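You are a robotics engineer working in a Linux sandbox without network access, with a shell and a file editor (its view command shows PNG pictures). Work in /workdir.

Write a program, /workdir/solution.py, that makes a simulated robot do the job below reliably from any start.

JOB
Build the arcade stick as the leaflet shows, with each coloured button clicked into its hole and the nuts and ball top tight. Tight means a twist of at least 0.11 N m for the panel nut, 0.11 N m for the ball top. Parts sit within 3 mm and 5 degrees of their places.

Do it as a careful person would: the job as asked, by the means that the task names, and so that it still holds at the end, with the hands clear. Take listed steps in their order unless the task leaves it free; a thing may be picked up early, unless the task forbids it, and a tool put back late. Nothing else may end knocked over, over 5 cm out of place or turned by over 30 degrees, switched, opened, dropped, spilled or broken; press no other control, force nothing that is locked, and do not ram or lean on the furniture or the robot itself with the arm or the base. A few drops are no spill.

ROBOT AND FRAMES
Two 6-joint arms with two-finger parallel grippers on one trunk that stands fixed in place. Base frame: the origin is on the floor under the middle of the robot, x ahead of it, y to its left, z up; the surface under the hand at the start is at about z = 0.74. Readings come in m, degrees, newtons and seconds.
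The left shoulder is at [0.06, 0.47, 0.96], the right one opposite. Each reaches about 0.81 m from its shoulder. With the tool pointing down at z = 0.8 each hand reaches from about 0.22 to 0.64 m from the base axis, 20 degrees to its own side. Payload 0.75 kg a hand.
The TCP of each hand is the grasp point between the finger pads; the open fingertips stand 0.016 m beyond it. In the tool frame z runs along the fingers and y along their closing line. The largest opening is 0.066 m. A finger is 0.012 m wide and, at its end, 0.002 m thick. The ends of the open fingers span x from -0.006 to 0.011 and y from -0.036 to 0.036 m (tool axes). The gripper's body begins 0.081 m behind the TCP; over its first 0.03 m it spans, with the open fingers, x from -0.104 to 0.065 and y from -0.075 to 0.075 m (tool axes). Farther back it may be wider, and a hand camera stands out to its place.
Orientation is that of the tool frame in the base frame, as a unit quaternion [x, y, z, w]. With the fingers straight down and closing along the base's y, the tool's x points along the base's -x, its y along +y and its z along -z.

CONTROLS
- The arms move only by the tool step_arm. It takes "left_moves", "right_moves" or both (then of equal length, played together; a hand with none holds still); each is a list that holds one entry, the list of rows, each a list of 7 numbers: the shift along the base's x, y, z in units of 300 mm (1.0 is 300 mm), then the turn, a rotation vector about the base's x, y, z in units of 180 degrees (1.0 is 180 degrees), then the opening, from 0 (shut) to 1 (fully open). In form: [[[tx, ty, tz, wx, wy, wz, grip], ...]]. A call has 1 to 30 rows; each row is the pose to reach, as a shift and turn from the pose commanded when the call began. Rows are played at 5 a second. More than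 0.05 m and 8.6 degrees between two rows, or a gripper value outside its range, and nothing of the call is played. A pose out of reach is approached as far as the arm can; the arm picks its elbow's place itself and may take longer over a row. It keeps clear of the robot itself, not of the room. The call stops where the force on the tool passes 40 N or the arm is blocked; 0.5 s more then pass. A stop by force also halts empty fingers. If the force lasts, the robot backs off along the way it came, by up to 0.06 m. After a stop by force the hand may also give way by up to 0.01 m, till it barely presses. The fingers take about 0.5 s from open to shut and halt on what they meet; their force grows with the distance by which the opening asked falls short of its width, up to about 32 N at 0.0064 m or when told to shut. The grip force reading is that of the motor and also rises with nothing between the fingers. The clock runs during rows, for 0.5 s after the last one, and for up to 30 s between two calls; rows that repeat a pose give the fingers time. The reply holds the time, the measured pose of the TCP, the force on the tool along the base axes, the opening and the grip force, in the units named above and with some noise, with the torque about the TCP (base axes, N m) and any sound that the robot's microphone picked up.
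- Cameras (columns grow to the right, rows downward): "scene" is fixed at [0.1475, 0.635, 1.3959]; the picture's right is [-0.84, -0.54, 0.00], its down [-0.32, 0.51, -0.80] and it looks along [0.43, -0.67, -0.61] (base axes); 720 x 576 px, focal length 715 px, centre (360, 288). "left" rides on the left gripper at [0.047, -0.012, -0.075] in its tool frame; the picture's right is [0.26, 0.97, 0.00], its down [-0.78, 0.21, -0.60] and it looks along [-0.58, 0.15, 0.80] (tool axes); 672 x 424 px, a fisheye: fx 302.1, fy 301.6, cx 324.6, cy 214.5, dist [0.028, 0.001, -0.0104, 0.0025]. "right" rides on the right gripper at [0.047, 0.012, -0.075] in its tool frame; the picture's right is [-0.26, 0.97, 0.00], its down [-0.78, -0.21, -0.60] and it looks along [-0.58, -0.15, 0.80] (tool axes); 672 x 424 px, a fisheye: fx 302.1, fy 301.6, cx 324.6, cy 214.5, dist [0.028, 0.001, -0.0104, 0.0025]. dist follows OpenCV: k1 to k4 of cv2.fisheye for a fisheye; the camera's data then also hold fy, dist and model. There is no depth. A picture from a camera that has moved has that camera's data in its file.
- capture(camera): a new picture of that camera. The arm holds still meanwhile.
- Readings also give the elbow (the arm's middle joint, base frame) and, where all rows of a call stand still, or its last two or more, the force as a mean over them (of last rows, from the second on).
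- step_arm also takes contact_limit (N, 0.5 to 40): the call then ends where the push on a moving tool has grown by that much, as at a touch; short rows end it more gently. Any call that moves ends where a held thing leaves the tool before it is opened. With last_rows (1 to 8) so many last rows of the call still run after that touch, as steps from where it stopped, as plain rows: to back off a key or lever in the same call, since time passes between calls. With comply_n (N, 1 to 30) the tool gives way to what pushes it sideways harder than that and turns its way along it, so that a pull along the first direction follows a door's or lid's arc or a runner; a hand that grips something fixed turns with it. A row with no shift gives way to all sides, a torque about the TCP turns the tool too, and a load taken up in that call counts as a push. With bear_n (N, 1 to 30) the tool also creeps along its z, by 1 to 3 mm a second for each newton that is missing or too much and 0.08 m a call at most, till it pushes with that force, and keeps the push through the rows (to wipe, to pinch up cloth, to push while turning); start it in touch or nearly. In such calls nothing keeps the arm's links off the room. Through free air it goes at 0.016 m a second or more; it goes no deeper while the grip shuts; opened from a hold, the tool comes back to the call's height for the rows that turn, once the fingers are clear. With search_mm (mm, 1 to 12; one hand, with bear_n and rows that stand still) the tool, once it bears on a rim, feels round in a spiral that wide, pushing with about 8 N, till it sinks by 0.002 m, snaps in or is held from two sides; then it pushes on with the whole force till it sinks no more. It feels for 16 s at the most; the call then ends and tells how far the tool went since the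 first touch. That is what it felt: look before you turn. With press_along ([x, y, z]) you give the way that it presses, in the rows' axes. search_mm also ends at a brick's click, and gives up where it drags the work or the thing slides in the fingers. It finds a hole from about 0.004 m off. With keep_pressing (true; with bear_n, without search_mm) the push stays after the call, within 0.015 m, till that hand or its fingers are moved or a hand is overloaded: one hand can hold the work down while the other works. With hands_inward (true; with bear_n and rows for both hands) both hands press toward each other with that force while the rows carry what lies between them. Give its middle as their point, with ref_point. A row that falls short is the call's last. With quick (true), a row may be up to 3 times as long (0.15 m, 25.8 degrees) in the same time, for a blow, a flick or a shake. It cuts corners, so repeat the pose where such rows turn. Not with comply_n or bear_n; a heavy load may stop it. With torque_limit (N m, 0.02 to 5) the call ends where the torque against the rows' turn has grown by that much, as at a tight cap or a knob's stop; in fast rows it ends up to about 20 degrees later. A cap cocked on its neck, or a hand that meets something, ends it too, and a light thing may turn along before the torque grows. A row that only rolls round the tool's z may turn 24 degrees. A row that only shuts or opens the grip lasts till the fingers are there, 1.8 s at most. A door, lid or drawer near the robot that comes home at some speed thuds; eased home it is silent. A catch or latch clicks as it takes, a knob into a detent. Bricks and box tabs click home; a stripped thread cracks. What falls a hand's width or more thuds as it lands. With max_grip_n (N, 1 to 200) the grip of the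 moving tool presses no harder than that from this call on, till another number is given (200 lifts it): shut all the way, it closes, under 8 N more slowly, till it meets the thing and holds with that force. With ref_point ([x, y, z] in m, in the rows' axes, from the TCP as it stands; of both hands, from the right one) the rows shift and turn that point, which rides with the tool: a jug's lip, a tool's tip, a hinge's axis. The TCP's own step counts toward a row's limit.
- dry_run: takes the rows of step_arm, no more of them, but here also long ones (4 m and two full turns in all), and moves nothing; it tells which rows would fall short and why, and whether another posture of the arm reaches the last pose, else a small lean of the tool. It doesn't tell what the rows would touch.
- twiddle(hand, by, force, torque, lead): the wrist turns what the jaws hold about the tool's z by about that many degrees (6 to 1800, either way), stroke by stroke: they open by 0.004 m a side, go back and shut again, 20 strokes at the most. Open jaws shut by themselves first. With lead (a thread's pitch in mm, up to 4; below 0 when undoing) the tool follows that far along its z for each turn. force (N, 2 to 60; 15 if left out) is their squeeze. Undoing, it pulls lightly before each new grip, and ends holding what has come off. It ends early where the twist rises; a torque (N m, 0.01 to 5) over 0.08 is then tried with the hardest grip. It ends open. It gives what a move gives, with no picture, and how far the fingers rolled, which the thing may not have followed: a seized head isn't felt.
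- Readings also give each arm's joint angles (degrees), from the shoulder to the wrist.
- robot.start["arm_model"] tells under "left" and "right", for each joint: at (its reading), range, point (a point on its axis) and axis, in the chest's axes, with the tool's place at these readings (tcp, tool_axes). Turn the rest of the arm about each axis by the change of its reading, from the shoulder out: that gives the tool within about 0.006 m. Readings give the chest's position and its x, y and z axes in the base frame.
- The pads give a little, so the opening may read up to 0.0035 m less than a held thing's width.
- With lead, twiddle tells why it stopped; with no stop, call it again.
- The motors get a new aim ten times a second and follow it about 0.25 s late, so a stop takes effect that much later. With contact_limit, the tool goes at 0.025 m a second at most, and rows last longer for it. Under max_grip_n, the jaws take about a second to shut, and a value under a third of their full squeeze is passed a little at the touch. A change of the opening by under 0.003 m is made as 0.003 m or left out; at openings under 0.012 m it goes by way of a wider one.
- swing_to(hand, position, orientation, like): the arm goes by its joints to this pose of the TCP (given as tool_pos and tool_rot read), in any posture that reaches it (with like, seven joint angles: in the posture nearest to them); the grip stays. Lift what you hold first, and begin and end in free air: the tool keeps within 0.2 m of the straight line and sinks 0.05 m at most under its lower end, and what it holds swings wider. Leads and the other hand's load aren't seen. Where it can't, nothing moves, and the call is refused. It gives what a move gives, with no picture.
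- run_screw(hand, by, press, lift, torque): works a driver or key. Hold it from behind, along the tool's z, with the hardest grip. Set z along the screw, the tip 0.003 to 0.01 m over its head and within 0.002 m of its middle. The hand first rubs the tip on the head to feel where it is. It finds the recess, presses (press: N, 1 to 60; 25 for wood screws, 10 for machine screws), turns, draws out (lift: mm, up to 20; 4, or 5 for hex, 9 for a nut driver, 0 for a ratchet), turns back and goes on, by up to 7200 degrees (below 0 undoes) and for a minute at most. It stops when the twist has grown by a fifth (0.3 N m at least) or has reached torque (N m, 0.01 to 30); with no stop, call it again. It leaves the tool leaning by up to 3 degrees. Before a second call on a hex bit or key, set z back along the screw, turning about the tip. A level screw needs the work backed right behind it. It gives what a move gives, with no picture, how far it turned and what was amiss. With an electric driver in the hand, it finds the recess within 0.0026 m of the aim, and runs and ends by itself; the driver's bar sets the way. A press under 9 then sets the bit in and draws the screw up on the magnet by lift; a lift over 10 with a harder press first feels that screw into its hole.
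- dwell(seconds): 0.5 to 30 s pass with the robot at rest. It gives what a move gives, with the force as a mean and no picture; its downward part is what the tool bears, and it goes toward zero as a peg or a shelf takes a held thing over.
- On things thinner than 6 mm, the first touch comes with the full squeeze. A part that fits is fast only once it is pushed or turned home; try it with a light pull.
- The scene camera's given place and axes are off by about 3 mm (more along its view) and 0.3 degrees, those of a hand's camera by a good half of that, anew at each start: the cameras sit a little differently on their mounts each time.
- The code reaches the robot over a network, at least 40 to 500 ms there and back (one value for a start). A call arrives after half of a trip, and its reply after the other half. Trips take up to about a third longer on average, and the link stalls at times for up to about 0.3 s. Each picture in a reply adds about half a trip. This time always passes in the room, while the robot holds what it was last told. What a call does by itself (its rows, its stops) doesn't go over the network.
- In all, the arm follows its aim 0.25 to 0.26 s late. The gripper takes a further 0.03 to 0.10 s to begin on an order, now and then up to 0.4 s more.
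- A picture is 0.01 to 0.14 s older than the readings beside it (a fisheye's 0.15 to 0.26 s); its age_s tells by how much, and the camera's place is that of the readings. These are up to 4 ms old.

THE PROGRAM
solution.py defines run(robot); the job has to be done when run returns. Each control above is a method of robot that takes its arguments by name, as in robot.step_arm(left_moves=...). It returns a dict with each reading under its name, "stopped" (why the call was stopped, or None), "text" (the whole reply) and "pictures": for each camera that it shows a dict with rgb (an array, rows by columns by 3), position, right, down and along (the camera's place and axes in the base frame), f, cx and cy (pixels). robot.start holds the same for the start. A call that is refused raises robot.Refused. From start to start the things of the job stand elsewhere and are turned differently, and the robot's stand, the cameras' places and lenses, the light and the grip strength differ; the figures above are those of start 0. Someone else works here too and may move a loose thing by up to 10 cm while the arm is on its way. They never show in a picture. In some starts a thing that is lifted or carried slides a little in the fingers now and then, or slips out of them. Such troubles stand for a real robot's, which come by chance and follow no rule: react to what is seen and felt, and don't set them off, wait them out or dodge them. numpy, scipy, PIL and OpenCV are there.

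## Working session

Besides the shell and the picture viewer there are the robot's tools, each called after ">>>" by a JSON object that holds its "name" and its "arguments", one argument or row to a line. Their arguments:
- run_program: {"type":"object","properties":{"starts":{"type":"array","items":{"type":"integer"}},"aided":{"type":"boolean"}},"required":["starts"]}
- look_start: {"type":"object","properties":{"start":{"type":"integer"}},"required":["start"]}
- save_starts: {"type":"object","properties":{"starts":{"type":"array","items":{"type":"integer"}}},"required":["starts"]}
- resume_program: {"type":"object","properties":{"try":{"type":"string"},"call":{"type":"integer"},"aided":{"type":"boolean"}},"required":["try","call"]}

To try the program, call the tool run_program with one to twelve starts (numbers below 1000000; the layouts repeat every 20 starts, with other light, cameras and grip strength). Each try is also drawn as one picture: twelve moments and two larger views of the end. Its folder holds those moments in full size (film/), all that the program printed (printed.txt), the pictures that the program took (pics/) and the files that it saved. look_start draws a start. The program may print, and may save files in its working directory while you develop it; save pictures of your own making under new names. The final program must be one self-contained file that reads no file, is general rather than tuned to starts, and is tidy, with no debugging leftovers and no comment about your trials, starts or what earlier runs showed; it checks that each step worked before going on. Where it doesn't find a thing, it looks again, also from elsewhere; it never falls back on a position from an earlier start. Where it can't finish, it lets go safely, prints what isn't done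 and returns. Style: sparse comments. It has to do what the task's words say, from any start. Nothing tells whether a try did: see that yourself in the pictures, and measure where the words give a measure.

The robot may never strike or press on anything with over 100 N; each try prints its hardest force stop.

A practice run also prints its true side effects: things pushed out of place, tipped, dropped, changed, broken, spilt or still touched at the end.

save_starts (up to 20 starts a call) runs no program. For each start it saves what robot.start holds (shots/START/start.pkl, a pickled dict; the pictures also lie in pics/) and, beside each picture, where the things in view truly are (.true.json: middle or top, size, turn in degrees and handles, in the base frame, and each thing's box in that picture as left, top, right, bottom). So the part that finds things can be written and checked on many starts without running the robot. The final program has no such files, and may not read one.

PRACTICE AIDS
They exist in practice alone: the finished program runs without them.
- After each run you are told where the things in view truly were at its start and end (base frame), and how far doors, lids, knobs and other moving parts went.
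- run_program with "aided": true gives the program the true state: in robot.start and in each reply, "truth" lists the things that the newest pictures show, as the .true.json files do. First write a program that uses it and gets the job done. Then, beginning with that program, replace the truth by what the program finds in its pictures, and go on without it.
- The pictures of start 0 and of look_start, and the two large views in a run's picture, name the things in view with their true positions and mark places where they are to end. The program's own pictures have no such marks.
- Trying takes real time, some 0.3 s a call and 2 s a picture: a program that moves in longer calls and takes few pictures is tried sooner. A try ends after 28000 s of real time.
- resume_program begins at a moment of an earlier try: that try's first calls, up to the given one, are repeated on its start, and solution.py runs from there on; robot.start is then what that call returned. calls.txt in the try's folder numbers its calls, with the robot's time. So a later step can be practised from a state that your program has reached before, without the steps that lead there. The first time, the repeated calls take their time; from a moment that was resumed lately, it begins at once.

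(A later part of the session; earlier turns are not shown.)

```bash
cd /workdir/dev; cat src/b_arm.py
```

```text
FINGER = np.array([(16, -1.5, 8.3, 0, 2.1), (-15, -13, 15.5, 3, 15.5), (-30, -18.5, 22.5, 4.6, 21),
                   (-42, -25.5, 32.5, 5, 24), (-58, -23.5, 29.5, 5, 25), (-78, -20.5, 25.5, 5, 25)]) * MM
MOUNT = frame((0.047, 0.012, -0.075), rot(EZ * 14.85 * DEG) @ rot(EY * -36.63 * DEG) @ rot(EZ * 90 * DEG))
LIMITS = np.array([(-100, 150), (-90, 67.5), (24, 165), (-150, 150), (12, 121), (-171, 171)]) * DEG
OPEN = 0.066


def finger_corners(width, side):
    return np.array([[(x, side * (y + width / 2), z) for x in (x0, x1) for y in (y0, y1)] for z, x0, x1, y0, y1 in FINGER])


def finger_shape(width):
    shape, w = Shape(), width / MM / 2
    for s in (1, -1):
        shape.line((5.25, s * w, 16), (-0.15, s * w, 16), 2.0)
        shape.line((8.65, s * (w + 2.9), 14.1), (14.55, s * (w + 15.5), -15))
        shape.line((-2.05, s * (w + 0.15), 14.2), (-18.05, s * (w + 4.6), -30))
    return shape


def tool_turn(way, lean, roll=0.0):
    """Tool axes for fingers that lean from straight down toward the heading; with no roll the camera is under them."""
    return rot(EZ * way) @ rot(EY * (np.pi - lean)) @ rot(EZ * roll)


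class Arm:
    """One arm: its kinematics, what pictures have taught about its errors, and moves that allow for its friction."""

    PRIOR = np.r_[np.array([1.0, 1.0, 1.0, 2.5, 2.5, 2.5]) * DEG, [4 * MM] * 3, [0.4 * DEG] * 2, [1 * MM] * 3, [0.2 * DEG] * 3]
    LOCAL = spread(0.6, 0.15)
    # A moving joint trails its aim by the sag, and by the band against its way.
    SAG = np.array([0, -1.3, -0.35, 0, -0.15, 0]) * DEG
    BAND = np.array([0.17, 0.88, 0.36, 0.1, 0.12, 0.13]) * DEG
    EXTRA = np.array([0.05, 0.6, 0.15, 0.2, 0.2, 0.2]) * DEG

    def __init__(self, robot, name, origin):
        self.robot, self.name, self.origin = robot, name, origin
        self.side = 1 if name == 'right' else -1
        self.signs = np.array([self.side, 1, 1, self.side, 1, self.side])
        model = robot.start['arm_model'][name]
        shoulder, elbow, wrist = (np.array(model['point'][k]) for k in (1, 3, 5))
        self.shoulder = shoulder + np.round(robot.start['chest position'], 3) - origin
        self.links = norm(elbow - shoulder), norm(wrist - elbow), norm(model['tcp'] - wrist)
        out = level(self.side * model['at'][0] * DEG)
        self.crook = np.arctan2((elbow - shoulder) @ out, (elbow - shoulder)[2]) - model['at'][1] * DEG
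        mirror = np.diag([1.0, self.side, 1, 1])
        self.mount = mirror @ MOUNT @ np.diag([self.side, 1.0, 1, 1])
        self.offsets, self.seen = np.zeros(6), []
        self.solve()
        self.sag, self.band = self.SAG.copy(), self.BAND.copy()
        self.opening, self.held, self.grasp = OPEN, None, None
        self.trim, self.trims, self.trimmed_at = np.zeros(6), 0, np.zeros(6)
        self.read(robot.start)
        self.aim = self.forward(self.q)[0]

    def forward(self, q):
        """Tool pose and Jacobian."""
        yaw = rot(EZ * q[0])
        fore = yaw @ rot(EY * (q[1] + q[2]))
        elbow = self.shoulder + self.links[0] * yaw @ (np.sin(q[1] + self.crook), 0, np.cos(q[1] + self.crook))
        wrist = elbow + self.links[1] * fore[:, 2]
        hand = fore @ rot(EZ * q[3]) @ rot(EY * q[4])
        tcp = wrist + self.links[2] * hand[:, 2]
        axes = np.array([EZ, yaw[:, 1], yaw[:, 1], fore[:, 2], hand[:, 1], hand[:, 2]])
        places = np.array([self.shoulder, self.shoulder, elbow, wrist, wrist, wrist])
        return frame(tcp, hand @ rot(EZ * q[5])), np.vstack([np.cross(axes, tcp - places).T, axes.T])

    def inverse(self, T):
        a, b, c = self.links
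        w = T[:3, 3] - c * T[:3, 2] - self.shoulder
        d = min(norm(w), a + b - 1e-5)
        upper = angle(w, EZ) - np.arccos(np.clip((a * a + d * d - b * b) / (2 * a * d), -1, 1))
        fore = upper + np.pi - np.arccos(np.clip((a * a + b * b - d * d) / (2 * a * b), -1, 1))
        R = (rot(EZ * heading(w)) @ rot(EY * fore)).T @ T[:3, :3]
        return np.array([heading(w), upper - self.crook, fore - upper + self.crook, np.arctan2(R[1, 2], R[0, 2]),
                         np.arccos(np.clip(R[2, 2], -1, 1)), np.arctan2(R[2, 1], -R[2, 0])])

    def room(self, T):
        """How far the joints stay from their limits at this pose, in radians."""
        q = self.inverse(T) - self.offsets
        return np.minimum(q - LIMITS[:, 0], LIMITS[:, 1] - q).min()

    def basis(self, q):
        """The modelled pose, and how each of the arm's unknown errors would move it."""
        T, J = self.forward(q + self.offsets)
        tips = [np.r_[np.cross(e, T[:3, 3] - self.shoulder), e] for e in (EX, EY)]
        return T, np.c_[J, np.eye(6)[:, :3], np.transpose(tips), np.kron(np.eye(2), T[:3, :3])]

    def nearness(self, q):
        return np.array([np.exp(-0.5 * (norm(q - s[0]) / 0.3) ** 2) for s in self.seen])

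    def solve(self):
        """Gaussian regression of the tool poses seen in pictures on the joint readings."""
        n = len(self.seen)
        self.theta, self.alpha = np.zeros(len(self.PRIOR)), np.zeros((n, 6))
        for _ in range(2 if n else 0):
            poses, F = zip(*[self.basis(q) for q, _, _ in self.seen])
            self.F = np.vstack(F)
            mean = np.r_[-self.offsets, self.theta[6:] * 0]
            y = np.concatenate([gap(s[1], T) for s, T in zip(self.seen, poses)]) - self.F @ mean
            K = (self.F * self.PRIOR ** 2) @ self.F.T + np.kron([self.nearness(s[0]) for s in self.seen], self.LOCAL)
            for i, s in enumerate(self.seen):
                K[6 * i:6 * i + 6, 6 * i:6 * i + 6] += s[2] + spread(0.15, 0.03) * min(n - i, 6)
            self.gain = np.linalg.inv(K)
            self.alpha = (self.gain @ y).reshape(n, 6)
            self.theta = mean + self.PRIOR ** 2 * (self.F.T @ self.alpha.ravel())
            self.offsets = self.offsets + self.theta[:6]
            self.theta[:6] = 0

    def learn(self, pose, cov):
        self.seen = [s for s in self.seen if norm(s[0] - self.q) > 0.03 or np.trace(s[2]) < 0.3 * np.trace(cov)]
        self.seen.append((self.q.copy(), pose, cov))
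        if len(self.seen) > 60:
            self.seen.pop(int(np.argmax([self.nearness(s[0]).sum() for s in self.seen[:-12]])))
        self.solve()
        odd = [a @ np.linalg.solve(self.gain[6 * i:6 * i + 6, 6 * i:6 * i + 6], a) for i, a in enumerate(self.alpha)]
        if len(odd) > 4 and max(odd[:-1]) > max(30, odd[-1]):
            note('odd', np.argmax(odd[:-1]), max(odd[:-1]))
            self.seen.pop(int(np.argmax(odd[:-1])))
            self.solve()

    def error(self, q):
        T, F = self.basis(q)
        return T, F @ self.theta + self.LOCAL @ (self.nearness(q) @ self.alpha)

    def doubt(self):
        F = self.basis(self.q)[1]
        cov = (F * self.PRIOR ** 2) @ F.T + self.LOCAL
        if self.seen:
            k = (F * self.PRIOR ** 2) @ self.F.T + np.kron(self.nearness(self.q), self.LOCAL)
            cov = cov - k @ self.gain @ k.T
        return cov + spread(0.4, 0.1)

    @property
    def pose(self):
        return moved(*self.error(self.q))

    @property
    def at(self):
        return self.pose[:3, 3]

    def joints(self, T):
        """The readings at which the tool truly stands at T."""
        q = self.inverse(T) - self.offsets
        for _ in range(2):
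            q = self.inverse(moved(T, -self.error(q)[1])) - self.offsets
        return q

    def read(self, reply):
        self.reply = reply
        name = self.name
        q = np.delete(reply[name + '_joint angles'], 2) * self.signs * DEG
        told = frame(reply[name + '_tool_pos'] - self.origin, Rotation.from_quat(reply[name + '_tool_rot']).as_matrix())
        T, J = self.forward(q)
        weight = np.linalg.inv(spread(0.05, 0.05))
        self.q = q + np.linalg.solve(J.T @ weight @ J + np.eye(6) / (0.035 * DEG) ** 2, J.T @ weight @ gap(told, T))
        self.width = reply[name + '_gripper_width']
        self.force = np.array(reply.get(name + '_mean force', reply[name + '_wrist_force']))
        if self.held:
            self.held.pose = self.pose @ self.grasp

    def send(self, aims, width=None, **options):
        """Plays the commanded poses, adding rows where a step is too long. False if the call was stopped."""
        rows, last = [], self.aim
        self.opening = self.opening if width is None else width
        for T in aims:
            d = gap(T, last)
            n = int(max(norm(d[:3]) / 0.047, norm(d[3:]) / (8.3 * DEG))) + 1
            rows += [moved(last, d * k / n) for k in range(1, n + 1)]
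            last = T
        while rows:
            part, rows = rows[:30], rows[30:]
            moves = [[*(gap(T, self.aim) / np.repeat([0.3, np.pi], 3)).tolist(), float(np.clip(self.opening / OPEN, 0, 1))] for T in part]
            reply = self.robot.step_arm(**{self.name + '_moves': [moves]}, **options)
            self.aim = part[-1]
            self.read(reply)
            if reply['stopped'] or 'out of reach' in reply['text']:
                self.aim = self.forward(self.q)[0]
                return False
        return True

    def drive(self, q, way):
        """The command that brings the joints to q when they come the given ways."""
        return self.forward(q + self.sag + self.band * way)[0]

    def follow(self, path, width=None, rest=True, free=True, wait=False, **options):
        """Leads the joints along a path at the edge of their friction bands; at rest they are left in the middle."""
        aims, way = [self.aim] * 2 * wait, np.zeros(6)
        for q, last in zip(path, [self.q] + list(path)):
            way = np.clip(way + (q - last) / (0.02 * DEG), -1, 1)
            aims.append(self.drive(q, way))
        far = np.abs(path[-1] - self.q) > 1.5 * DEG
        done = self.send(aims + aims[-1:] * 2 + [self.drive(path[-1], 0)] * rest, width, **options)
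        if done and free:
            miss = far * np.clip(path[-1] - self.q, -0.5 * DEG, 0.5 * DEG)
            self.sag += 0.15 * miss
            self.band = np.maximum(self.band + 0.1 * miss * way, 0.5 * self.BAND)
        return done

    def settle(self, T, within=0.4 * MM, points=((0, 0, 0),), tries=5):
        """Comes down to T again and again along one short way, trimmed by the misses, till the points on the tool are there."""
        q = self.joints(T)
        lead = 5 * MM * EZ + 1.5 * MM * level(q[0] + np.pi / 2)
        way = np.sign(q - self.joints(shifted(T, lead)))
        if norm(q - self.trimmed_at) > 0.08:
            self.trim, self.trims = np.zeros(6), 0
        self.trimmed_at = q
        for k in range(tries):
            aim = moved(self.drive(q, way), self.trim)
            back = self.forward(self.inverse(shifted(aim, lead)) - way * (2 * self.band + self.EXTRA))[0]
            self.send([back, back] + [shifted(aim, lead * s) for s in (1, 0.6, 0.25, 0, 0)])
            miss, off = gap(T, self.pose), apply(T, points) - apply(self.pose, points)
            note('settle', k, mmdeg(miss), off.mean(0) * 1e3)
            if norm(miss[:3]) > 12 * MM:
                break
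            self.trims += 1
            self.trim = self.trim + miss * max(0.3, 1 / self.trims)
            if norm(off[:, :2], axis=1).max() < within and abs(miss[2]) < 1.5 * MM and norm(miss[3:]) < 1 * DEG:
                return True
        return False

    def sink(self, z, give=3 * MM, step=4 * MM):
        """Lowers a settled tool to the height z, or till it lags by `give`; tells how far above z it stays."""
        lag = 0
        while self.at[2] - z > 0.5 * MM and lag < give:
            before = self.at[2]
            drop = np.clip(before - z, MM, step)
            self.send([shifted(self.aim, -drop * s * EZ) for s in (0.5, 1, 1)])
            lag = 0.85 * lag + drop - (before - self.at[2])
            note('sink', self.at * 1e3, 'lag %.1f' % (lag * 1e3), self.force)
        return self.at[2] - z

    def line(self, T, speed, start=None):
        start = self.pose if start is None else start
        d = gap(T, start)
        n = int(max(norm(d[:3]) / speed / 0.2, norm(d[3:]) / (6 * DEG))) + 1
        ease = [k / n for k in range(1, n)] + ([1 - 0.3 / n] if n > 1 else []) + [1]
        return [self.joints(moved(start, d * s)) for s in ease]

    def move(self, T, speed=0.1, **options):
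        return self.follow(self.line(T, speed), **options)

    def arc(self, T, start):
        """A path by the joints; for free air."""
        start = self.joints(start)
        d = self.joints(T) - start
        n = int(max(np.abs(d * (2.5, 2.5, 1.5, 1, 1, 1)).max() / (7 * DEG), 1)) + 1
        return [start + d * (0.5 * s + 0.25 - 0.25 * np.cos(np.pi * s)) for s in np.arange(1, n + 1) / n]

    def within_reach(self, T):
        """T, drawn toward the shoulder as far as the elbow needs."""
        wrist = T[:3, 3] - self.links[2] * T[:3, 2] - self.shoulder
        return shifted(T, -unit(wrist * (1, 1, 0)) * max(0, norm(wrist) - 0.588) * 1.05)

    def jaws(self, width, force=None, rows=2):
        self.send([self.aim] * rows, width, **({'max_grip_n': force} if force else {}))

    def take_over(self, T):
        """An absolute move, after which the commanded pose is known exactly."""
        self.read(self.robot.swing_to(hand=self.name, position=(T[:3, 3] + self.origin).tolist(),
                                      orientation=Rotation.from_matrix(T[:3, :3]).as_quat().tolist()))
        self.aim = T

    def picture(self):
        return self.robot.capture(camera=self.name)['pictures'][self.name]

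    def view(self):
        view = View(self.picture(), self.pose @ self.mount)
        view.tool, view.width = self.pose, self.width
        mask = np.zeros(view.free.shape, np.uint8)
        for side in (1, -1):
            corners = apply(view.tool, finger_corners(self.width, side))
            for V in np.concatenate([corners[:-1], corners[1:]], 1):
                between = V[:, None, None] + (V[:, None] - V[:, None, None]) * np.linspace(0, 1, 4)[:, None]
                cv2.fillConvexPoly(mask, cv2.convexHull(np.round(view.project(between.reshape(-1, 3))).astype(np.int32)), 1)
        view.free &= cv2.dilate(mask, np.ones((7, 7), np.uint8)) == 0
        return view

    def find_mount(self, shots):
        """Fits the camera's place on the hand to the fingertips in (picture, opening) shots."""
        views = [View(picture, self.mount) for picture, _ in shots]
        sets = [finger_shape(width).edges(EZ) for _, width in shots]
        pivot, cov = self.mount[:3, 3], spread(2.0, 0.15)
        starts, step = guesses(views, sets, pivot, cov, 4)
        fit = max((Fit(views, sets, pivot, cov, d, (6, 4, 3, 2, 2)) for d in starts), key=lambda f: f.merit)
        if fit.share > 0.4:
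            self.mount = inv(moved(np.eye(4), fit.d, pivot)) @ self.mount
        return fit
```

```bash
cd /workdir/dev; cat src/c_kit.py src/d_plan.py src/f_cell.py
```

```text
TABLE, MAT, RIM = 0.740, 0.750, 0.800
STUDS = [(x, y) for y in (-104, 104) for x in (-64, 64)]
HOLES = [(u, v - 38 * near) for near in (0, 1) for u, v in ((-14, 20), (20, 32), (56, 32), (92, 26))]
COLOURS = ['blue', 'red', 'yellow', 'white', 'white', 'yellow', 'blue', 'red']
TRAY_HOLES = [(x, y) for y in (-182, -236, -290) for x in (-41, 11, 63) if (x, y) != (-41, -290)]
POCKET = (2, 70)
POSTS = [(-48, 8), (-48, -68)]


def case_shape():
    s = Shape()
    x, y, wall, top, floor = 77.9, 117.9, 3.8, 800, 758
    s.outline((-x, x), (-y, y), top, 13)
    quarter = [(x - wall, 92.1), (52.1, 92.1), (52.1, y - wall)]
    inner = [(a * p[0], b * p[1]) for a, b in ((1, 1), (-1, 1), (-1, -1), (1, -1)) for p in quarter[::a * b]]
    s.loop(inner, top)
    s.loop(inner, floor)
    for a in (1, -1):
        s.solid((a * x, a * (x - wall)), (13 - y, y - 13), (750, top))
        s.solid((13 - x, x - 13), (a * y, a * (y - wall)), (750, top))
        s.solid((POCKET[0] + a * 22.6, POCKET[0] + a * 25.5), (POCKET[1] - 25.5, POCKET[1] + 25.5), (floor, 772))
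        s.solid((POCKET[0] - 25.5, POCKET[0] + 25.5), (POCKET[1] + a * 22.6, POCKET[1] + a * 25.5), (floor, 772))
        s.line((-78.5, a * 30.2, 772), (-78.5, a * 30.2, 785.2), 0.7)
        s.line((-78.5, -30.2, 778.6 + a * 6.6), (-78.5, 30.2, 778.6 + a * 6.6), 0.7)
        for b in (1, -1):
            s.solid((a * 52.1, a * (x - wall)), (b * 92.1, b * (y - wall)), (750, top))
            s.line((a * 52.1, b * 92.1, floor), (a * 52.1, b * 92.1, top), 0.4)
            s.drum(13, (750, top), (a * (x - 13), b * (y - 13)), (0, 0), 0)
    s.solid((wall - x, x - wall), (wall - y, y - wall), (750, floor))
    for half, z in itertools.product((22.6, 25.5), (floor, 772)):
        s.outline((POCKET[0] - half, POCKET[0] + half), (POCKET[1] - half, POCKET[1] + half), z, 0, 0.8)
    for at in STUDS:
        s.drum(2.8, (top, 809.3), at, (0, 0), 0.5)
        s.circle((*at, 810), 2.1, 0.5)
    for at in POSTS:
        s.drum(3.9, (floor, 764), at, (0.6, 0.6), 0.6)
    return s


def bench_shape():
    s = Shape()
    s.outline((-204.5, 94.5), (-329.6, 329.6), 749.7)
    s.solid((-204.5, 94.5), (-329.6, 329.6), (740, 749.7))
    s.outline((-62.1, 84.2), (-311.3, -159), 755, 0, 0.7)
    s.solid((-62.1, 84.2), (-311.3, -159), (750, 755))
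    return s


def room_shape():
    """The table, the leaflet's easel and the nests, as far as the hands must mind them."""
    s = Shape()
    s.solid((-260, 500), (-700, 700), (700, 740))
    s.solid((-150, 200), (350, 600), (740, 800))
    for k in range(4):
        s.solid((108 + 22 * k, 400), (-260, 260), (740, 800 + 60 * k))
    for x, y in itertools.product((-171, -129), (65, 115)):
        s.solid((x - 4, x + 4), (y - 3, y + 3), (750, 764))
    s.drum(10, (750, 760), (-167, -165))
    for at in ((-163, -100), (-163, -235)):
        s.drum(3, (750, 762), at)
    return s


def panel_shape():
    s = Shape()
    s.outline((-118, 118), (-78, 78), 3, 13.5)
    s.outline((-118, 118), (-78, 78), 0, 13.5, 0.4)
    s.solid((-118, 118), (-65, 65), (0, 3))
    s.solid((-105, 105), (-78, 78), (0, 3))
    for at in HOLES:
        s.circle((*at, 3), 14.9)
    s.circle((-70, 2, 3), 10.8)
    for x, y in STUDS:
        s.circle((y, x, 3), 3.4)
        s.drum(13.5, (0, 3), (y, x), (0, 0), 0)
    return s


def board_shape():
    s = Shape()
    s.outline((-20, 20), (-45, 45), 1.6, 1)
    s.solid((-20, 20), (-45, 45), (0, 1.6))
    for k in (1, -1):
        s.circle((0, k * 38, 1.6), 2.05)
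        s.box((k * 11.4, k * 18.6), (-16, 28), (1.6, 8.9))
    s.box((6, 18), (-42, -26), (1.6, 11.7))
    s.box((-5, 5), (3, 13), (1.6, 2.6), 0.5)
    return s


def joystick_shape():
    s = Shape()
    s.box((-35, 35), (-27, 27), (38.4, 40))
    s.box((-21.2, 21.2), (-21.2, 21.2), (3.4, 38.4))
    s.box((-21.8, 21.8), (-21.8, 21.8), (0, 3.4))
    s.drum(8.2, (40, 43), rims=(0.5, 1))
    s.drum(4.5, (43, 79.5), rims=(0, 0.5))
    s.drum(3, (79.5, 88), rims=(0, 0.5))
    return s


def button_shape():
    s = Shape()
    s.drum(9.8, (0, 7.5), rims=(0.5, 0), weight=0.5)
    s.drum(14.3, (7.5, 24.2), rims=(1, 0))
    s.drum(16.5, (24.2, 26), rims=(0, 0), weight=0)
    s.circle((0, 0, 25), 16.65)
    s.drum(12.1, (26, 29.5), rims=(0.5, 0.4), weight=0.5)
    return s


def nut_shape():
    s = Shape()
    s.drum(9, (0, 2), rims=(0, 0), weight=0)
    s.drum(10.9, (2, 12.3))
    return s


def ring_shape(outer, inner, height):
    s = Shape()
    s.drum(outer, (0, height), rims=(height > 3, 1))
    s.circle((0, 0, height), inner, 0.6)
    return s


def ball_shape():
    s = Shape()
    s.balls.append((np.array([0, 0, 17]) * MM, 17.5 * MM))
    return s


SHAPES = {'joystick': joystick_shape(), 'board': board_shape(), 'panel': panel_shape(), 'nut': nut_shape(),
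          'button': button_shape(), 'sleeve': ring_shape(6.2, 4.7, 35.5), 'washer': ring_shape(18.9, 7, 1.6), 'ball': ball_shape()}


PAD = np.array([3, 0, 12]) * MM
# Round parts: the width between the pads, and the height on the axis at which they grip.
PINCH = {'joystick': (9, 62), 'nut': (22, 9.5), 'button': (33, 25), 'sleeve': (13, 28), 'washer': (38, 1), 'ball': (35, 17)}


def hand_points(width, side):
    """Points on the gripper, and the room that each should keep."""
    z = np.array([16, 13, 10, 6, 2, -3, -9, -15, -22, -30, -42, -58, -78]) * MM
    x0, x1, y0, y1 = (np.interp(-z, -FINGER[:, 0], FINGER[:, k]) for k in (1, 2, 3, 4))
    fingers = np.vstack([np.c_[x, s * (y + width / 2), z] for x in (x0, (x0 + x1) / 2, x1) for y in (y0, y1) for s in (1, -1)])
    ring = np.array([level(a) for a in np.arange(8) * np.pi / 4])
    body = np.vstack([list(itertools.product((-22, 0, 22), range(-72, 73, 12), (-80,))),
                      list(itertools.product((-22, 22), (-75, 75), (-100,))),
                      list(itertools.product((-122, -100, -75, -48), (-25, 0, 25), (-88, -130))),
                      (53, 14 * side, -83) + 14 * np.vstack([ring, 0.7 * (ring + EZ), EZ]),
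                      *[35 * ring - h * EZ for h in (110, 140, 170)]]) * MM
    return np.vstack([fingers, body]), np.r_[np.zeros(len(fingers)), np.full(len(body), 4 * MM)]


def clearance(arm, poses, width, things):
    P, room = hand_points(width, arm.side)
    P, room = np.vstack([apply(T, P) for T in poses]), np.tile(room, len(poses))
    least = 1.0
    for thing in things:
        Q = apply(inv(thing.pose), P)
        near = ((Q > thing.shape.bounds[0] - 0.012) & (Q < thing.shape.bounds[1] + 0.012)).all(1)
        if near.any():
            least = min(least, (thing.shape.distance(Q[near]) - room[near]).min())
    return least


class Grip:
    """The tool's pose in a part's frame, and the part's width between the pads."""

    def __init__(self, point, R, width, cost=0.0):
        self.pose, self.width, self.cost = frame(np.array(point) * MM - R @ PAD, R), width * MM, cost


def grips(kind, leans=range(0, 61, 5)):
    """Groups of grips; those of a group differ only by a symmetry of the part."""
    styles = [(lean * DEG, roll) for lean in leans for roll in (0, np.pi) if lean or not roll]
    if kind == 'board':
        spots = [((12, -34, 9.5), 12), ((15, -8, 8), 7.2), ((15, 8, 8), 7.2)]
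        return [[Grip(at, tool_turn(way, lean, roll), width, 0.2 * (width < 10))]
                for at, width in spots for way in (np.pi / 2, -np.pi / 2) for lean, roll in styles]
    if kind == 'panel':
        webs = [(np.array(HOLES[a]), np.array(HOLES[b])) for a, b in ((0, 5), (0, 4))]
        return [[Grip((*(a + b) / 2, 1.5), tool_turn(heading(b - a) + way, lean, roll), norm(b - a) - 26, 0.2 * (norm(b - a) < 40))]
                for a, b in webs for way in (np.pi / 2, -np.pi / 2) for lean, roll in styles]
    width, height = PINCH[kind]
    rounds = [[Grip((0, 0, height), tool_turn(way * DEG, lean, roll), width) for way in range(0, 360, 10)] for lean, roll in styles]
    return [group[k::18] for group in rounds for k in range(18)] if kind == 'joystick' else rounds


def strain(arm, T):
    """A cost for how awkward the pose is; infinite where it or the way down to it is out of reach."""
    if norm(T[:3, 3] - arm.links[2] * T[:3, 2] - arm.shoulder) > 0.61:
        return np.inf
    room = min(arm.room(T), arm.room(shifted(T, 0.05 * EZ)))
    if room < 1 * DEG:
        return np.inf
    q = arm.inverse(T)
    return angle(T[:3, 2], -EZ) ** 2 + 0.6 * np.exp(-room / (8 * DEG)) + 0.03 * q[5] ** 2 + 0.05 * q[3] ** 2


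def easiest(arm, poses, width, things, limit=np.inf):
    """The cost and index of the easiest pose that keeps clear of the things."""
    costs = np.array([strain(arm, T) for T in poses])
    best = limit, None
    for k in np.argsort(costs):
        if costs[k] >= best[0]:
            break
        room = clearance(arm, [shifted(poses[k], h * EZ) for h in (0, 0.012, 0.03)], width, things)
        cost = costs[k] + 1.5 * np.exp(-room / MM) if room > 0.3 * MM else np.inf
        if cost < best[0]:
            best = cost, k
    return best


def plan(arms, part, goal, things, groups):
    """The arm and grip that take the part to the goal most easily, as (cost, arm, grip); None if there is none."""
    options = []
    for arm, group in itertools.product(arms, groups):
        ends = [[pose @ grip.pose for grip in group] for pose in (part.pose, goal)]
        bound = group[0].cost + sum(min(strain(arm, T) for T in poses) for poses in ends)
        if bound < np.inf:
            options.append((bound, arm, group, ends))
    best = None
    for bound, arm, group, (picks, places) in sorted(options, key=lambda o: o[0]):
        if best and bound > best[0]:
            break
        first, k = easiest(arm, picks, group[0].width + 9 * MM, things)
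        if k is not None:
            cost = group[0].cost + first + easiest(arm, places, group[0].width + 4 * MM, things)[0]
            if cost < (best[0] if best else np.inf):
                best = cost, arm, group[k]
    return best


def sweep(arm, part, things, leans=range(0, 56, 5)):
    """The longest stroke about an upright part's axis, as its grips in clockwise order."""
    width, height = PINCH[part.kind]
    out, best = heading(part.at - arm.shoulder), (0, [])
    for lean, roll in itertools.product(leans, (0, np.pi)):
        runs = [[]]
        for a in range(90, -91, -5):
            grip = Grip((0, 0, height), tool_turn(out + a * DEG, lean * DEG, roll), width)
            T = frame(part.at) @ grip.pose
            if min(arm.room(T), arm.room(shifted(T, 0.03 * EZ))) > 3 * DEG and clearance(arm, [T], grip.width + 9 * MM, things) > MM:
                runs[-1].append(grip)
            else:
                runs.append([])
        run = max(runs, key=len)
        merit = np.sqrt(len(run)) - 0.065 * lean - 0.2 * bool(roll)
        best = max(best, (merit, run), key=lambda b: b[0])
    return best[1]


SQUEEZE = {'joystick': 32, 'board': 25, 'panel': 32, 'nut': 20, 'button': 15, 'sleeve': 12, 'washer': 6, 'ball': 20}


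class Cell:
    """The two arms, and what is known of the things before them."""

    def __init__(self, robot, origin):
        self.robot = robot
        self.arms = self.left, self.right = Arm(robot, 'left', origin), Arm(robot, 'right', origin)
        self.case, self.bench, self.room = (Thing('fixed', shape, frame()) for shape in (case_shape(), bench_shape(), room_shape()))
        self.parts = []

    def obstacles(self, but=None):
        return [self.case, self.bench, self.room] + [part for part in self.parts if part is not but]

    @staticmethod
    def home(arm):
        return frame(arm.shoulder + (0.30, 0.05 * arm.side, 0.02), tool_turn(0.2 * arm.side, 0))

    def look(self, arm, free=True):
        """Takes a picture and finds from the kit in it where the hand truly is; the arm learns from it if it hangs free."""
        view = arm.view()
        marks = [self.case, self.bench] + [p for p in self.parts if p.kind == 'panel' and p.fitted]
        fit = align([view], marks, 2 * arm.doubt() + spread(1.5, 0.35), [p for p in self.parts if p not in marks], arm.at, 6)
        view.sure = bool(fit and fit.share > 0.5 and fit.matched > 50)
        note('look', arm, view, fit)
        if view.sure and not free:
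            view.pose = inv(moved(np.eye(4), fit.d, fit.pivot)) @ view.pose
        elif view.sure:
            arm.learn(inv(moved(np.eye(4), fit.unbiased, fit.pivot)) @ view.tool,
                      np.linalg.inv(0.4 * fit.info + np.linalg.inv(spread(30, 10))))
            arm.read(arm.reply)
            view.tool, view.pose = arm.pose, arm.pose @ arm.mount
        return view

    def refit(self, part, views, cov, least=0.3):
        """Corrects the part's pose from the pictures; False if it is not seen there."""
        middle = apply(part.pose, sum(part.shape.bounds) / 2)
        fit = align(views, [part], cov, self.obstacles(part), middle)
        note('refit', part, views, fit)
        if not fit or fit.share < least:
            return False
        part.pose = moved(part.pose, fit.d, middle)
        return True

    def lowest(self, arm, T):
        points = hand_points(arm.width, arm.side)[0]
        if arm.held:
            points = np.vstack([points, apply(arm.grasp, list(itertools.product(*np.transpose(arm.held.shape.bounds))))])
        return apply(T, points)[:, 2].min()

    def travel(self, arm, T, width=None):
        """Goes to T over everything on the bench."""
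        for other in self.arms:
            if other is not arm and norm(other.at - self.home(other)[:3, 3]) > 0.03:
                self.park(other)
        self.fly(arm, T, width)

    def park(self, arm):
        self.fly(arm, self.home(arm))

    def fly(self, arm, T, width=None):
        tops = [apply(p.pose, p.shape.bounds)[:, 2].max() for p in self.parts if p is not arm.held]
        clear, start = max([0.84] + tops) + 0.012, arm.pose
        for extra in (0, 0.02, 0.05):
            up, over = (arm.within_reach(shifted(P, max(0, clear + extra - self.lowest(arm, P)) * EZ)) for P in (start, T))
            arc = arm.arc(over, up)
            if min(self.lowest(arm, moved(*arm.error(q))) for q in arc) > clear - 0.004:
                break
        if not arm.follow(arm.line(up, 0.12), rest=False) or not arm.follow(arc + arm.line(T, 0.1, over), width):
            raise Trouble(f'the {arm.name} arm was stopped on its way')

    def check_grasp(self, arm, view):
        """Measures how the part sits in the fingers."""
        part, R = arm.held, np.kron(np.eye(2), arm.pose[:3, :3])
        if not self.refit(part, [view], R @ spread((1.5, 0.5, 1.5), (1.0, 2.5, 1.5)) @ R.T, 0.25):
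            return False
        arm.grasp = inv(arm.pose) @ part.pose
        return True

    def pick(self, part, arm, grip):
        top = (part.shape.bounds[1][2] - apply(grip.pose, PAD)[2]) * part.axis[2]
        hover = max(top, 0) + 0.022
        self.travel(arm, shifted(part.pose @ grip.pose, hover * EZ), grip.width + 9 * MM)
        part.fitted = False
        self.refit(part, [self.look(arm)], spread((3, 3, 0.3), (0.3, 0.3, 2)))
        T = part.pose @ grip.pose
        arm.settle(shifted(T, (hover - 0.012) * EZ), 1.0 * MM, [PAD], 3)
        held_up = arm.sink(T[2, 3], step=6 * MM)
        note('at pick', arm, T, held_up)
        arm.jaws(0, SQUEEZE[part.kind], 6)
        arm.held, arm.grasp = part, inv(arm.pose) @ part.pose
        note('shut', arm, grip)
        arm.move(shifted(arm.pose, 0.025 * EZ), 0.04)
        self.check_grasp(arm, self.look(arm))

    def seat(self, arm, goal, mouth, within, points):
        """Lowers the held part into a close fit that begins `mouth` above its goal; the points on it have to match."""
        part, blocked = arm.held, 0
        for k in range(24):
            aim = shifted(goal, 0.4 * MM * np.sqrt(max(blocked - 1, 0)) * level(2.4 * blocked))
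            arm.settle(shifted(aim @ inv(arm.grasp), (mouth + 2 * MM) * EZ), within, apply(arm.grasp, points), 8)
            self.check_grasp(arm, self.look(arm))
            off = norm((apply(part.pose, points) - apply(aim, points))[:, :2], axis=1).max()
            note('seat', k, 'off %.2f' % (off * 1e3), mmdeg(gap(part.pose, goal)))
            if off > 1.5 * within and k % 3 < 2:
                continue
            left = arm.sink((goal @ inv(arm.grasp))[2, 3] - MM, step=3 * MM)
            note('sunk', left * 1e3, mmdeg(gap(part.pose, goal)))
            if left < 0.5 * mouth:
                return True
            blocked += 1
        return False

    def release(self, arm, room=5 * MM):
        part, arm.held = arm.held, None
        arm.jaws(arm.width + room, rows=4)
        arm.move(arm.within_reach(shifted(arm.pose, 0.035 * EZ)), 0.05, free=False)
        return part
```

```bash
cd /workdir/dev; cat harness.py common.py e7.py; echo ------; cat r3a.py r4a.py; echo -----; cat r6.py; echo ----; cat rl.py
```

```text
import pickle as _pickle, sys as _sys, time as _time
LOG = []
_out = open('out.txt', 'w')
np.set_printoptions(precision=2, suppress=True, linewidth=220)
def say(*a):
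    print(len(Spy.calls), *a, file=_out); _out.flush()
def keep(tag, **kw):
    kw = {k: (dict(rgb=v.rgb, pose=v.pose.copy(), focal=v.focal, centre=v.centre, dist=v.dist, free=np.packbits(v.free), tool=getattr(v, 'tool', None), width=getattr(v, 'width', None)) if isinstance(v, View) else copy.deepcopy(v)) for k, v in kw.items()}
    _pickle.dump((tag, len(Spy.calls), kw), _log); _log.flush()
_log = open('log.pkl', 'wb')
def mmdeg(d): return np.r_[d[:3] * 1e3, d[3:] / DEG]
class Spy:
    calls = []
    def __init__(s, robot): s.robot = robot; s.start = robot.start; s.Refused = robot.Refused; s.truth = robot.start.get('truth'); s.clock = 0
    def __getattr__(s, name):
        def call(**kw):
            r = getattr(s.robot, name)(**kw); Spy.calls.append(name)
            if r.get('truth'): s.truth = r['truth']
            s.clock = r.get('clock', s.clock)
            extra = [l for l in r['text'].split('\n') if (l.split(':')[0] not in r or 'heard' in l) and 'joints allow' not in l]
            if name != 'capture' and (extra or r['stopped']): say('   >>', name, r['stopped'], extra)
            keep('call', name=name, kw=kw, reply={k: v for k, v in r.items() if k != 'pictures'})
            return r
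        return call


NAMES = {'joystick': 'joystick', 'board': 'board', 'top panel': 'panel', 'nut': 'nut', 'button': 'button', 'sleeve': 'sleeve', 'washer': 'washer', 'ball': 'ball'}
def note(tag, *a):
    if tag == 'look':
        arm, v, f = a
        say('look', arm.name, arm.at * 1e3, *(('innov', mmdeg(-f.d), 'n %d sh %.2f' % (f.count, f.share), 'sd', np.sqrt(np.diag(f.cov))[:3] * 1e3) if f else ()), '' if v.sure else 'BAD')
        w = copy.copy(v)
        if v.sure: w.pose = inv(moved(np.eye(4), f.d, f.pivot)) @ v.pose
        keep('look', view=w, hand=arm.name, q=arm.q, parts=[(p.kind, p.pose, p.colour) for p in CELL[0].parts])
    elif tag == 'refit':
        p, vs, f = a
        say('  refit', p.kind, *((mmdeg(f.d), 'n %d sh %.2f' % (f.count, f.share), 'sd', mmdeg(np.sqrt(np.diag(f.cov))), '->', moved(p.pose, f.d, f.pivot)[:3, 3] * 1e3) if f else ('none',)))
        if f: keep('refit', view=vs[0], kind=p.kind, before=p.pose, pose=moved(p.pose, f.d, f.pivot))
    elif tag == 'at pick': say('  at pick err', mmdeg(gap(a[0].pose, a[1])), a[2])
    elif tag == 'shut': say('  shut width %.1f of %.1f' % (a[0].width * 1e3, a[1].width * 1e3), a[0].reply[a[0].name + '_grasp_force'])
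    else: say(tag, *a)
CELL = []

class Dev(Cell):
    def __init__(self, robot, base=None):
        robot = Spy(robot)
        T = robot.start['truth']
        b = base or [t for t in T if t['name'] == 'top panel'][0]['centre']
        self.origin = np.array([b[0] + 0.035, b[1] - 0.238, 0])
        super().__init__(robot, self.origin); CELL.append(self)
        for t in T: self.parts.append(self.true_thing(t))
        for p in self.parts: p.fitted = p.kind == 'panel'
        for a in self.arms: a.take_over(self.home(a))

    def true_thing(self, t):
        k = [v for n, v in NAMES.items() if n in t['name']][0]; yaw = t['yaw'] + (90 if k in ('joystick', 'board') else 0)
        return Thing(k, SHAPES[k], frame(np.array(t['centre']) - self.origin - [0, 0, t['size'][2] / 2], rot(EZ * yaw * DEG)), t['name'].split()[0])

    def of(self, kind): return [p for p in self.parts if p.kind == kind]

    def tell(self, part):
        c = [(norm(self.true_thing(t).at - part.at), t) for t in self.robot.truth if part.kind in t['name']]
        if c:
            t = min(c, key=lambda x: x[0])[1]; say('  TRUTH', t['name'], (np.array(t['centre']) - self.origin) * 1e3, t['yaw'], t['tilt'], t['foot_top_z'])

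    def outward(self, a, p, least=0, roll=0, twist=0):
        way = heading(np.array(p) - a.shoulder) + twist * DEG
        for lean in range(least, 62, 2):
            T = frame(p, tool_turn(way, lean * DEG, roll * DEG))
            if a.room(T) > 0 and a.room(shifted(T, 0.03 * EZ)) > 0: return T
        raise Trouble('reach')

    def calibrate(self, a):
        s = a.side
        self.travel(a, self.outward(a, (-0.10, -0.16 * s, 0.90), 10))
        shots = []
        for w in (0.06, 0.025):
            a.jaws(w); shots.append((a.picture(), a.width))
        f = a.find_mount(shots); say('mount', a.name, mmdeg(f.d), f.share)
        a.jaws(0.05)
        for p, least, roll in (((0.0, -0.07 * s, 0.91), 10, 0), ((-0.05, -0.05 * s, 0.88), 25, 150 * s), ((0.04, -0.14 * s, 0.89), 0, -70 * s), ((0.06, -0.02 * s, 0.87), 35, 0), ((-0.06, -0.12 * s, 0.87), 0, 60 * s)):
            try: T = self.outward(a, p, least, roll)
            except Trouble: say('skip', p); continue
            self.travel(a, T); self.look(a)

    def fetch(self, part, goal, arms=None, leans=range(0, 61, 5)):
        up = {'button': .007, 'washer': .007}.get(part.kind, 0) * EZ; goal = shifted(goal, up)
        cost, arm, grip = plan(arms or self.arms, part, goal, [o for o in self.obstacles(part)], grips(part.kind, leans))
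        say('PLAN', part.kind, arm.name, 'cost %.2f lean %.0f' % (cost, angle(grip.pose[:3, 2], -EZ) / DEG))
        self.pick(part, arm, grip)
        spins = {'joystick': (0, 180), 'board': (0,), 'panel': (0,)}.get(part.kind, range(0, 360, 5))
        goals = [goal @ frame(R=rot(EZ * s * DEG)) for s in spins]
        k = easiest(arm, [g @ inv(arm.grasp) for g in goals], grip.width + 4 * MM, self.obstacles(part))[1]
        return arm, shifted(goals[k or 0], -up)

    def aim(self, arm, goal, hover, close, within=0.5 * MM):
        part = arm.held
        self.travel(arm, shifted(goal @ inv(arm.grasp), hover * EZ))
        self.check_grasp(arm, self.look(arm))
        arm.settle(shifted(goal @ inv(arm.grasp), (close + 0.002) * EZ), 2 * MM, arm.grasp[:3, 3], 2)
        self.check_grasp(arm, self.look(arm))
        arm.settle(shifted(goal @ inv(arm.grasp), close * EZ), within, arm.grasp[:3, 3])
        say('  believed', apply(part.pose, sum(part.shape.bounds) / 2) * 1e3, 'rel', mmdeg(gap(part.pose, goal)))
        self.check_grasp(arm, self.look(arm)); self.tell(part)
        return goal @ inv(arm.grasp)


def checkpoint(d, name):
    arms = [{k: v for k, v in vars(a).items() if k not in ('robot', 'held', 'reply')} for a in d.arms]
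    held = [d.parts.index(a.held) if a.held else None for a in d.arms]
    parts = [{k: v for k, v in vars(p).items() if k != 'shape'} for p in d.parts]
    _pickle.dump((len(Spy.calls), d.origin, arms, held, parts), open(f'ck_{name}.pkl', 'wb')); say('CHECKPOINT', name)

def restore(robot, cls=None):
    import base64, zlib
    n, origin, arms, held, parts = _pickle.loads(zlib.decompress(base64.b64decode(CK)))
    d = object.__new__(cls or Dev); d.robot = Spy(robot); d.origin = origin; CELL.append(d); Spy.calls += [0] * n
    d.case, d.bench, d.room = (Thing('fixed', shape, frame()) for shape in (case_shape(), bench_shape(), room_shape()))
    d.parts = []
    for p in parts:
        t = Thing(p['kind'], SHAPES[p['kind']], None); vars(t).update(p); d.parts.append(t)
    d.arms = d.left, d.right = object.__new__(Arm), object.__new__(Arm)
    for a, s, h in zip(d.arms, arms, held):
        vars(a).update(s); a.robot = d.robot; a.held = None if h is None else d.parts[h]; a.reply = d.robot.dwell(seconds=0.5); a.read(a.reply)
    return d


def three(d):
    for kind, goal, hover, mouth, within, pts in (('joystick', frame((.002, .07, .757)), .034, .015, .45, [(-22, -22, 0), (22, 22, 0), (22, -22, 0), (-22, 22, 0)]),
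                                  ('board', frame((-.048, -.030, .764)), .026, .008, .7, [(0, 38, 0), (0, -38, 0)]),
                                  ('panel', frame((0, 0, .8), rot(-EZ * np.pi / 2)), .06, .012, .8, [(y, x, 0) for x, y in STUDS])):
        p = d.of(kind)[0]
        arm, goal = d.fetch(p, goal); d.tell(p)
        d.travel(arm, shifted(goal @ inv(arm.grasp), hover * EZ))
        d.check_grasp(arm, d.look(arm))
        arm.move(shifted(goal @ inv(arm.grasp), (mouth + .007) * EZ), .04)
        d.check_grasp(arm, d.look(arm))
        say('SEATED', d.seat(arm, goal, mouth, within * MM, np.array(pts) * MM))
        d.check_grasp(arm, d.look(arm)); say('  rel goal', mmdeg(gap(p.pose, goal))); d.tell(p)
        d.release(arm)
        d.refit(p, [d.look(arm)], spread(2, 2)); say('  END rel goal', mmdeg(gap(p.pose, goal))); d.tell(p)
        p.fitted = True
------

def shot(d, arm, part, tag=''):
    v = d.look(arm, False); old = part.pose
    d.refit(part, [v], spread((.2, .2, 1.5), (.5, .5, 0))); say('   SHOT', tag, part.at * 1e3, part.axis); d.tell(part); part.pose = frame((*old[:2, 3], part.at[2]))

def stroke(d, arm, part, run, force, **opt):
    poses = [frame(part.at) @ g.pose for g in run]
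    path = [arm.joints(T) for T in poses]
    arm.follow(path[::-1][1:], part.shape.bounds[1][0] * 2 + .009, rest=False, free=False, wait=True)
    e0 = gap(arm.pose, poses[0])
    arm.jaws(0, force, 1)
    e1 = gap(arm.pose, poses[0]); w = arm.width
    ok = arm.follow(path[1:], rest=False, free=False, **opt)
    say('stroke', ok, 'start', mmdeg(e0)[:3], 'shut', mmdeg(e1)[:3], '%.1f' % (w * 1e3), 'end', mmdeg(gap(arm.pose, poses[-1])), arm.force, arm.reply[arm.name + '_ft_torque'], arm.reply[arm.name + '_grasp_force'])
    part.pose = shifted(part.pose, -EZ * 0)
    return ok


def over(d, arm, goal, mouth, within=.5):
    p = arm.held
    d.travel(arm, shifted(goal @ inv(arm.grasp), (mouth + .012) * EZ)); d.check_grasp(arm, d.look(arm))
    arm.settle(shifted(goal @ inv(arm.grasp), (mouth + .003) * EZ), within * MM, [arm.grasp[:3, 3]], 8); d.check_grasp(arm, d.look(arm)); say('rel', mmdeg(gap(p.pose, goal)))

def lower(d, arm, goal, above):
    p = arm.held
    say('LEFT', arm.sink((goal @ inv(arm.grasp))[2, 3] + above, step=3 * MM) * 1e3, 'rel', mmdeg(gap(p.pose, goal))); d.look(arm, False); d.tell(p)

-----

def run(robot):
    d = restore(robot); arm = d.right
    p = arm.held; arm.held = None; p.pose = frame((.002, .07, p.at[2]))
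    arm.jaws(.044, rows=1); shot(d, arm, p, 'released')
    run = sweep(arm, p, d.obstacles(p)); say(len(run), angle(run[0].pose[:3, 2], -EZ) / DEG)
    arm.move(shifted(arm.pose, .035 * EZ))
    T = frame(p.at) @ run[-1].pose
    d.travel(arm, shifted(T, .03 * EZ), .044); shot(d, arm, p)
    arm.move(T, .03); stops = 0
    for k in range(45):
        ok = stroke(d, arm, p, run, 20, torque_limit=0.15)
        if k % 3 == 0 or not ok: arm.jaws(.044, rows=1); shot(d, arm, p, k)
        stops += not ok
        if stops == 3: break
    arm.jaws(.044, rows=1); arm.move(shifted(arm.pose, .035 * EZ)); d.park(arm); d.travel(d.left, d.outward(d.left, (-.1, .16, .86), 50)); shot(d, d.left, p)
----
from lib import *
import pickle,glob
from show import tile,gam,save
np.set_printoptions(precision=2,suppress=True,linewidth=220)
def rdir(run,st='*'): return sorted(glob.glob(f'/workdir/runs/{run:03d}_start{st}'))[0]
def log(run,st='*'):
    with open(rdir(run,st)+'/log.pkl','rb') as f:
        while True:
            try: yield pickle.load(f)
            except (EOFError,pickle.UnpicklingError): return
def mkview(d):
    v=View(dict(rgb=d['rgb'],f=d['focal'][0],fy=d['focal'][1],cx=d['centre'][0],cy=d['centre'][1],dist=d['dist'],model='fisheye' if d['dist'] is not None else None),d['pose'])
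    v.free=np.unpackbits(d['free'])[:v.free.size].reshape(v.free.shape).astype(bool); v.tool=d['tool']; v.width=d['width']; return v
def entries(run,st='*',tag=None): return [(t,n,kw) for t,n,kw in log(run,st) if t!='call' and (tag is None or t==tag)]
def mmdeg(d): return np.r_[d[:3]*1e3,d[3:]/DEG]
def zoom(v,X,half,px=320,g=.6,things=(),others=(),up=EZ):
    X=np.array(X,float); d=unit(X-v.eye); ex=unit(np.cross(d,up)); ey=np.cross(d,ex); s=2*half/px; o=X-ex*half-ey*half
    G=o+np.arange(px)[None,:,None]*ex*s+np.arange(px)[:,None,None]*ey*s
    a=gam(cv2.remap(v.rgb,v.project(G).astype(np.float32),None,cv2.INTER_CUBIC),g)
    if things:
        P=seen_edges(v,things,others)[0]; r=P-v.eye; Q=v.eye+r*(((X-v.eye)@d)/(r@d))[:,None]-o
        for u in np.c_[Q@ex,Q@ey]/s:
            if np.abs(u).max()<3000: cv2.circle(a,tuple(np.round(u*16).astype(int)),18,(255,0,255),-1,cv2.LINE_AA,4)
    return a
def overlay(v,things=(),others=(),scale=1,g=.7,mask=False):
    a=cv2.resize(gam(v.rgb,g),None,fx=scale,fy=scale,interpolation=cv2.INTER_CUBIC)
    if mask:
        m=cv2.resize(v.free.astype(np.uint8),a.shape[1::-1]); a[cv2.morphologyEx(m,cv2.MORPH_GRADIENT,np.ones((2,2),np.uint8))>0]=(0,255,0)
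    if things:
        for u in v.project(seen_edges(v,things,others)[0]): cv2.circle(a,tuple(np.round(((u+.5)*scale-.5)*16).astype(int)),14,(255,0,255),-1,cv2.LINE_AA,4)
    return a
def label(a,s): cv2.putText(a,str(s),(3,14),0,0.5,(255,0,255),1); return a
class Fake:
    def __init__(s,st): s.start=pickle.load(open(f'/workdir/shots/{st%20}/start.pkl','rb'))
```

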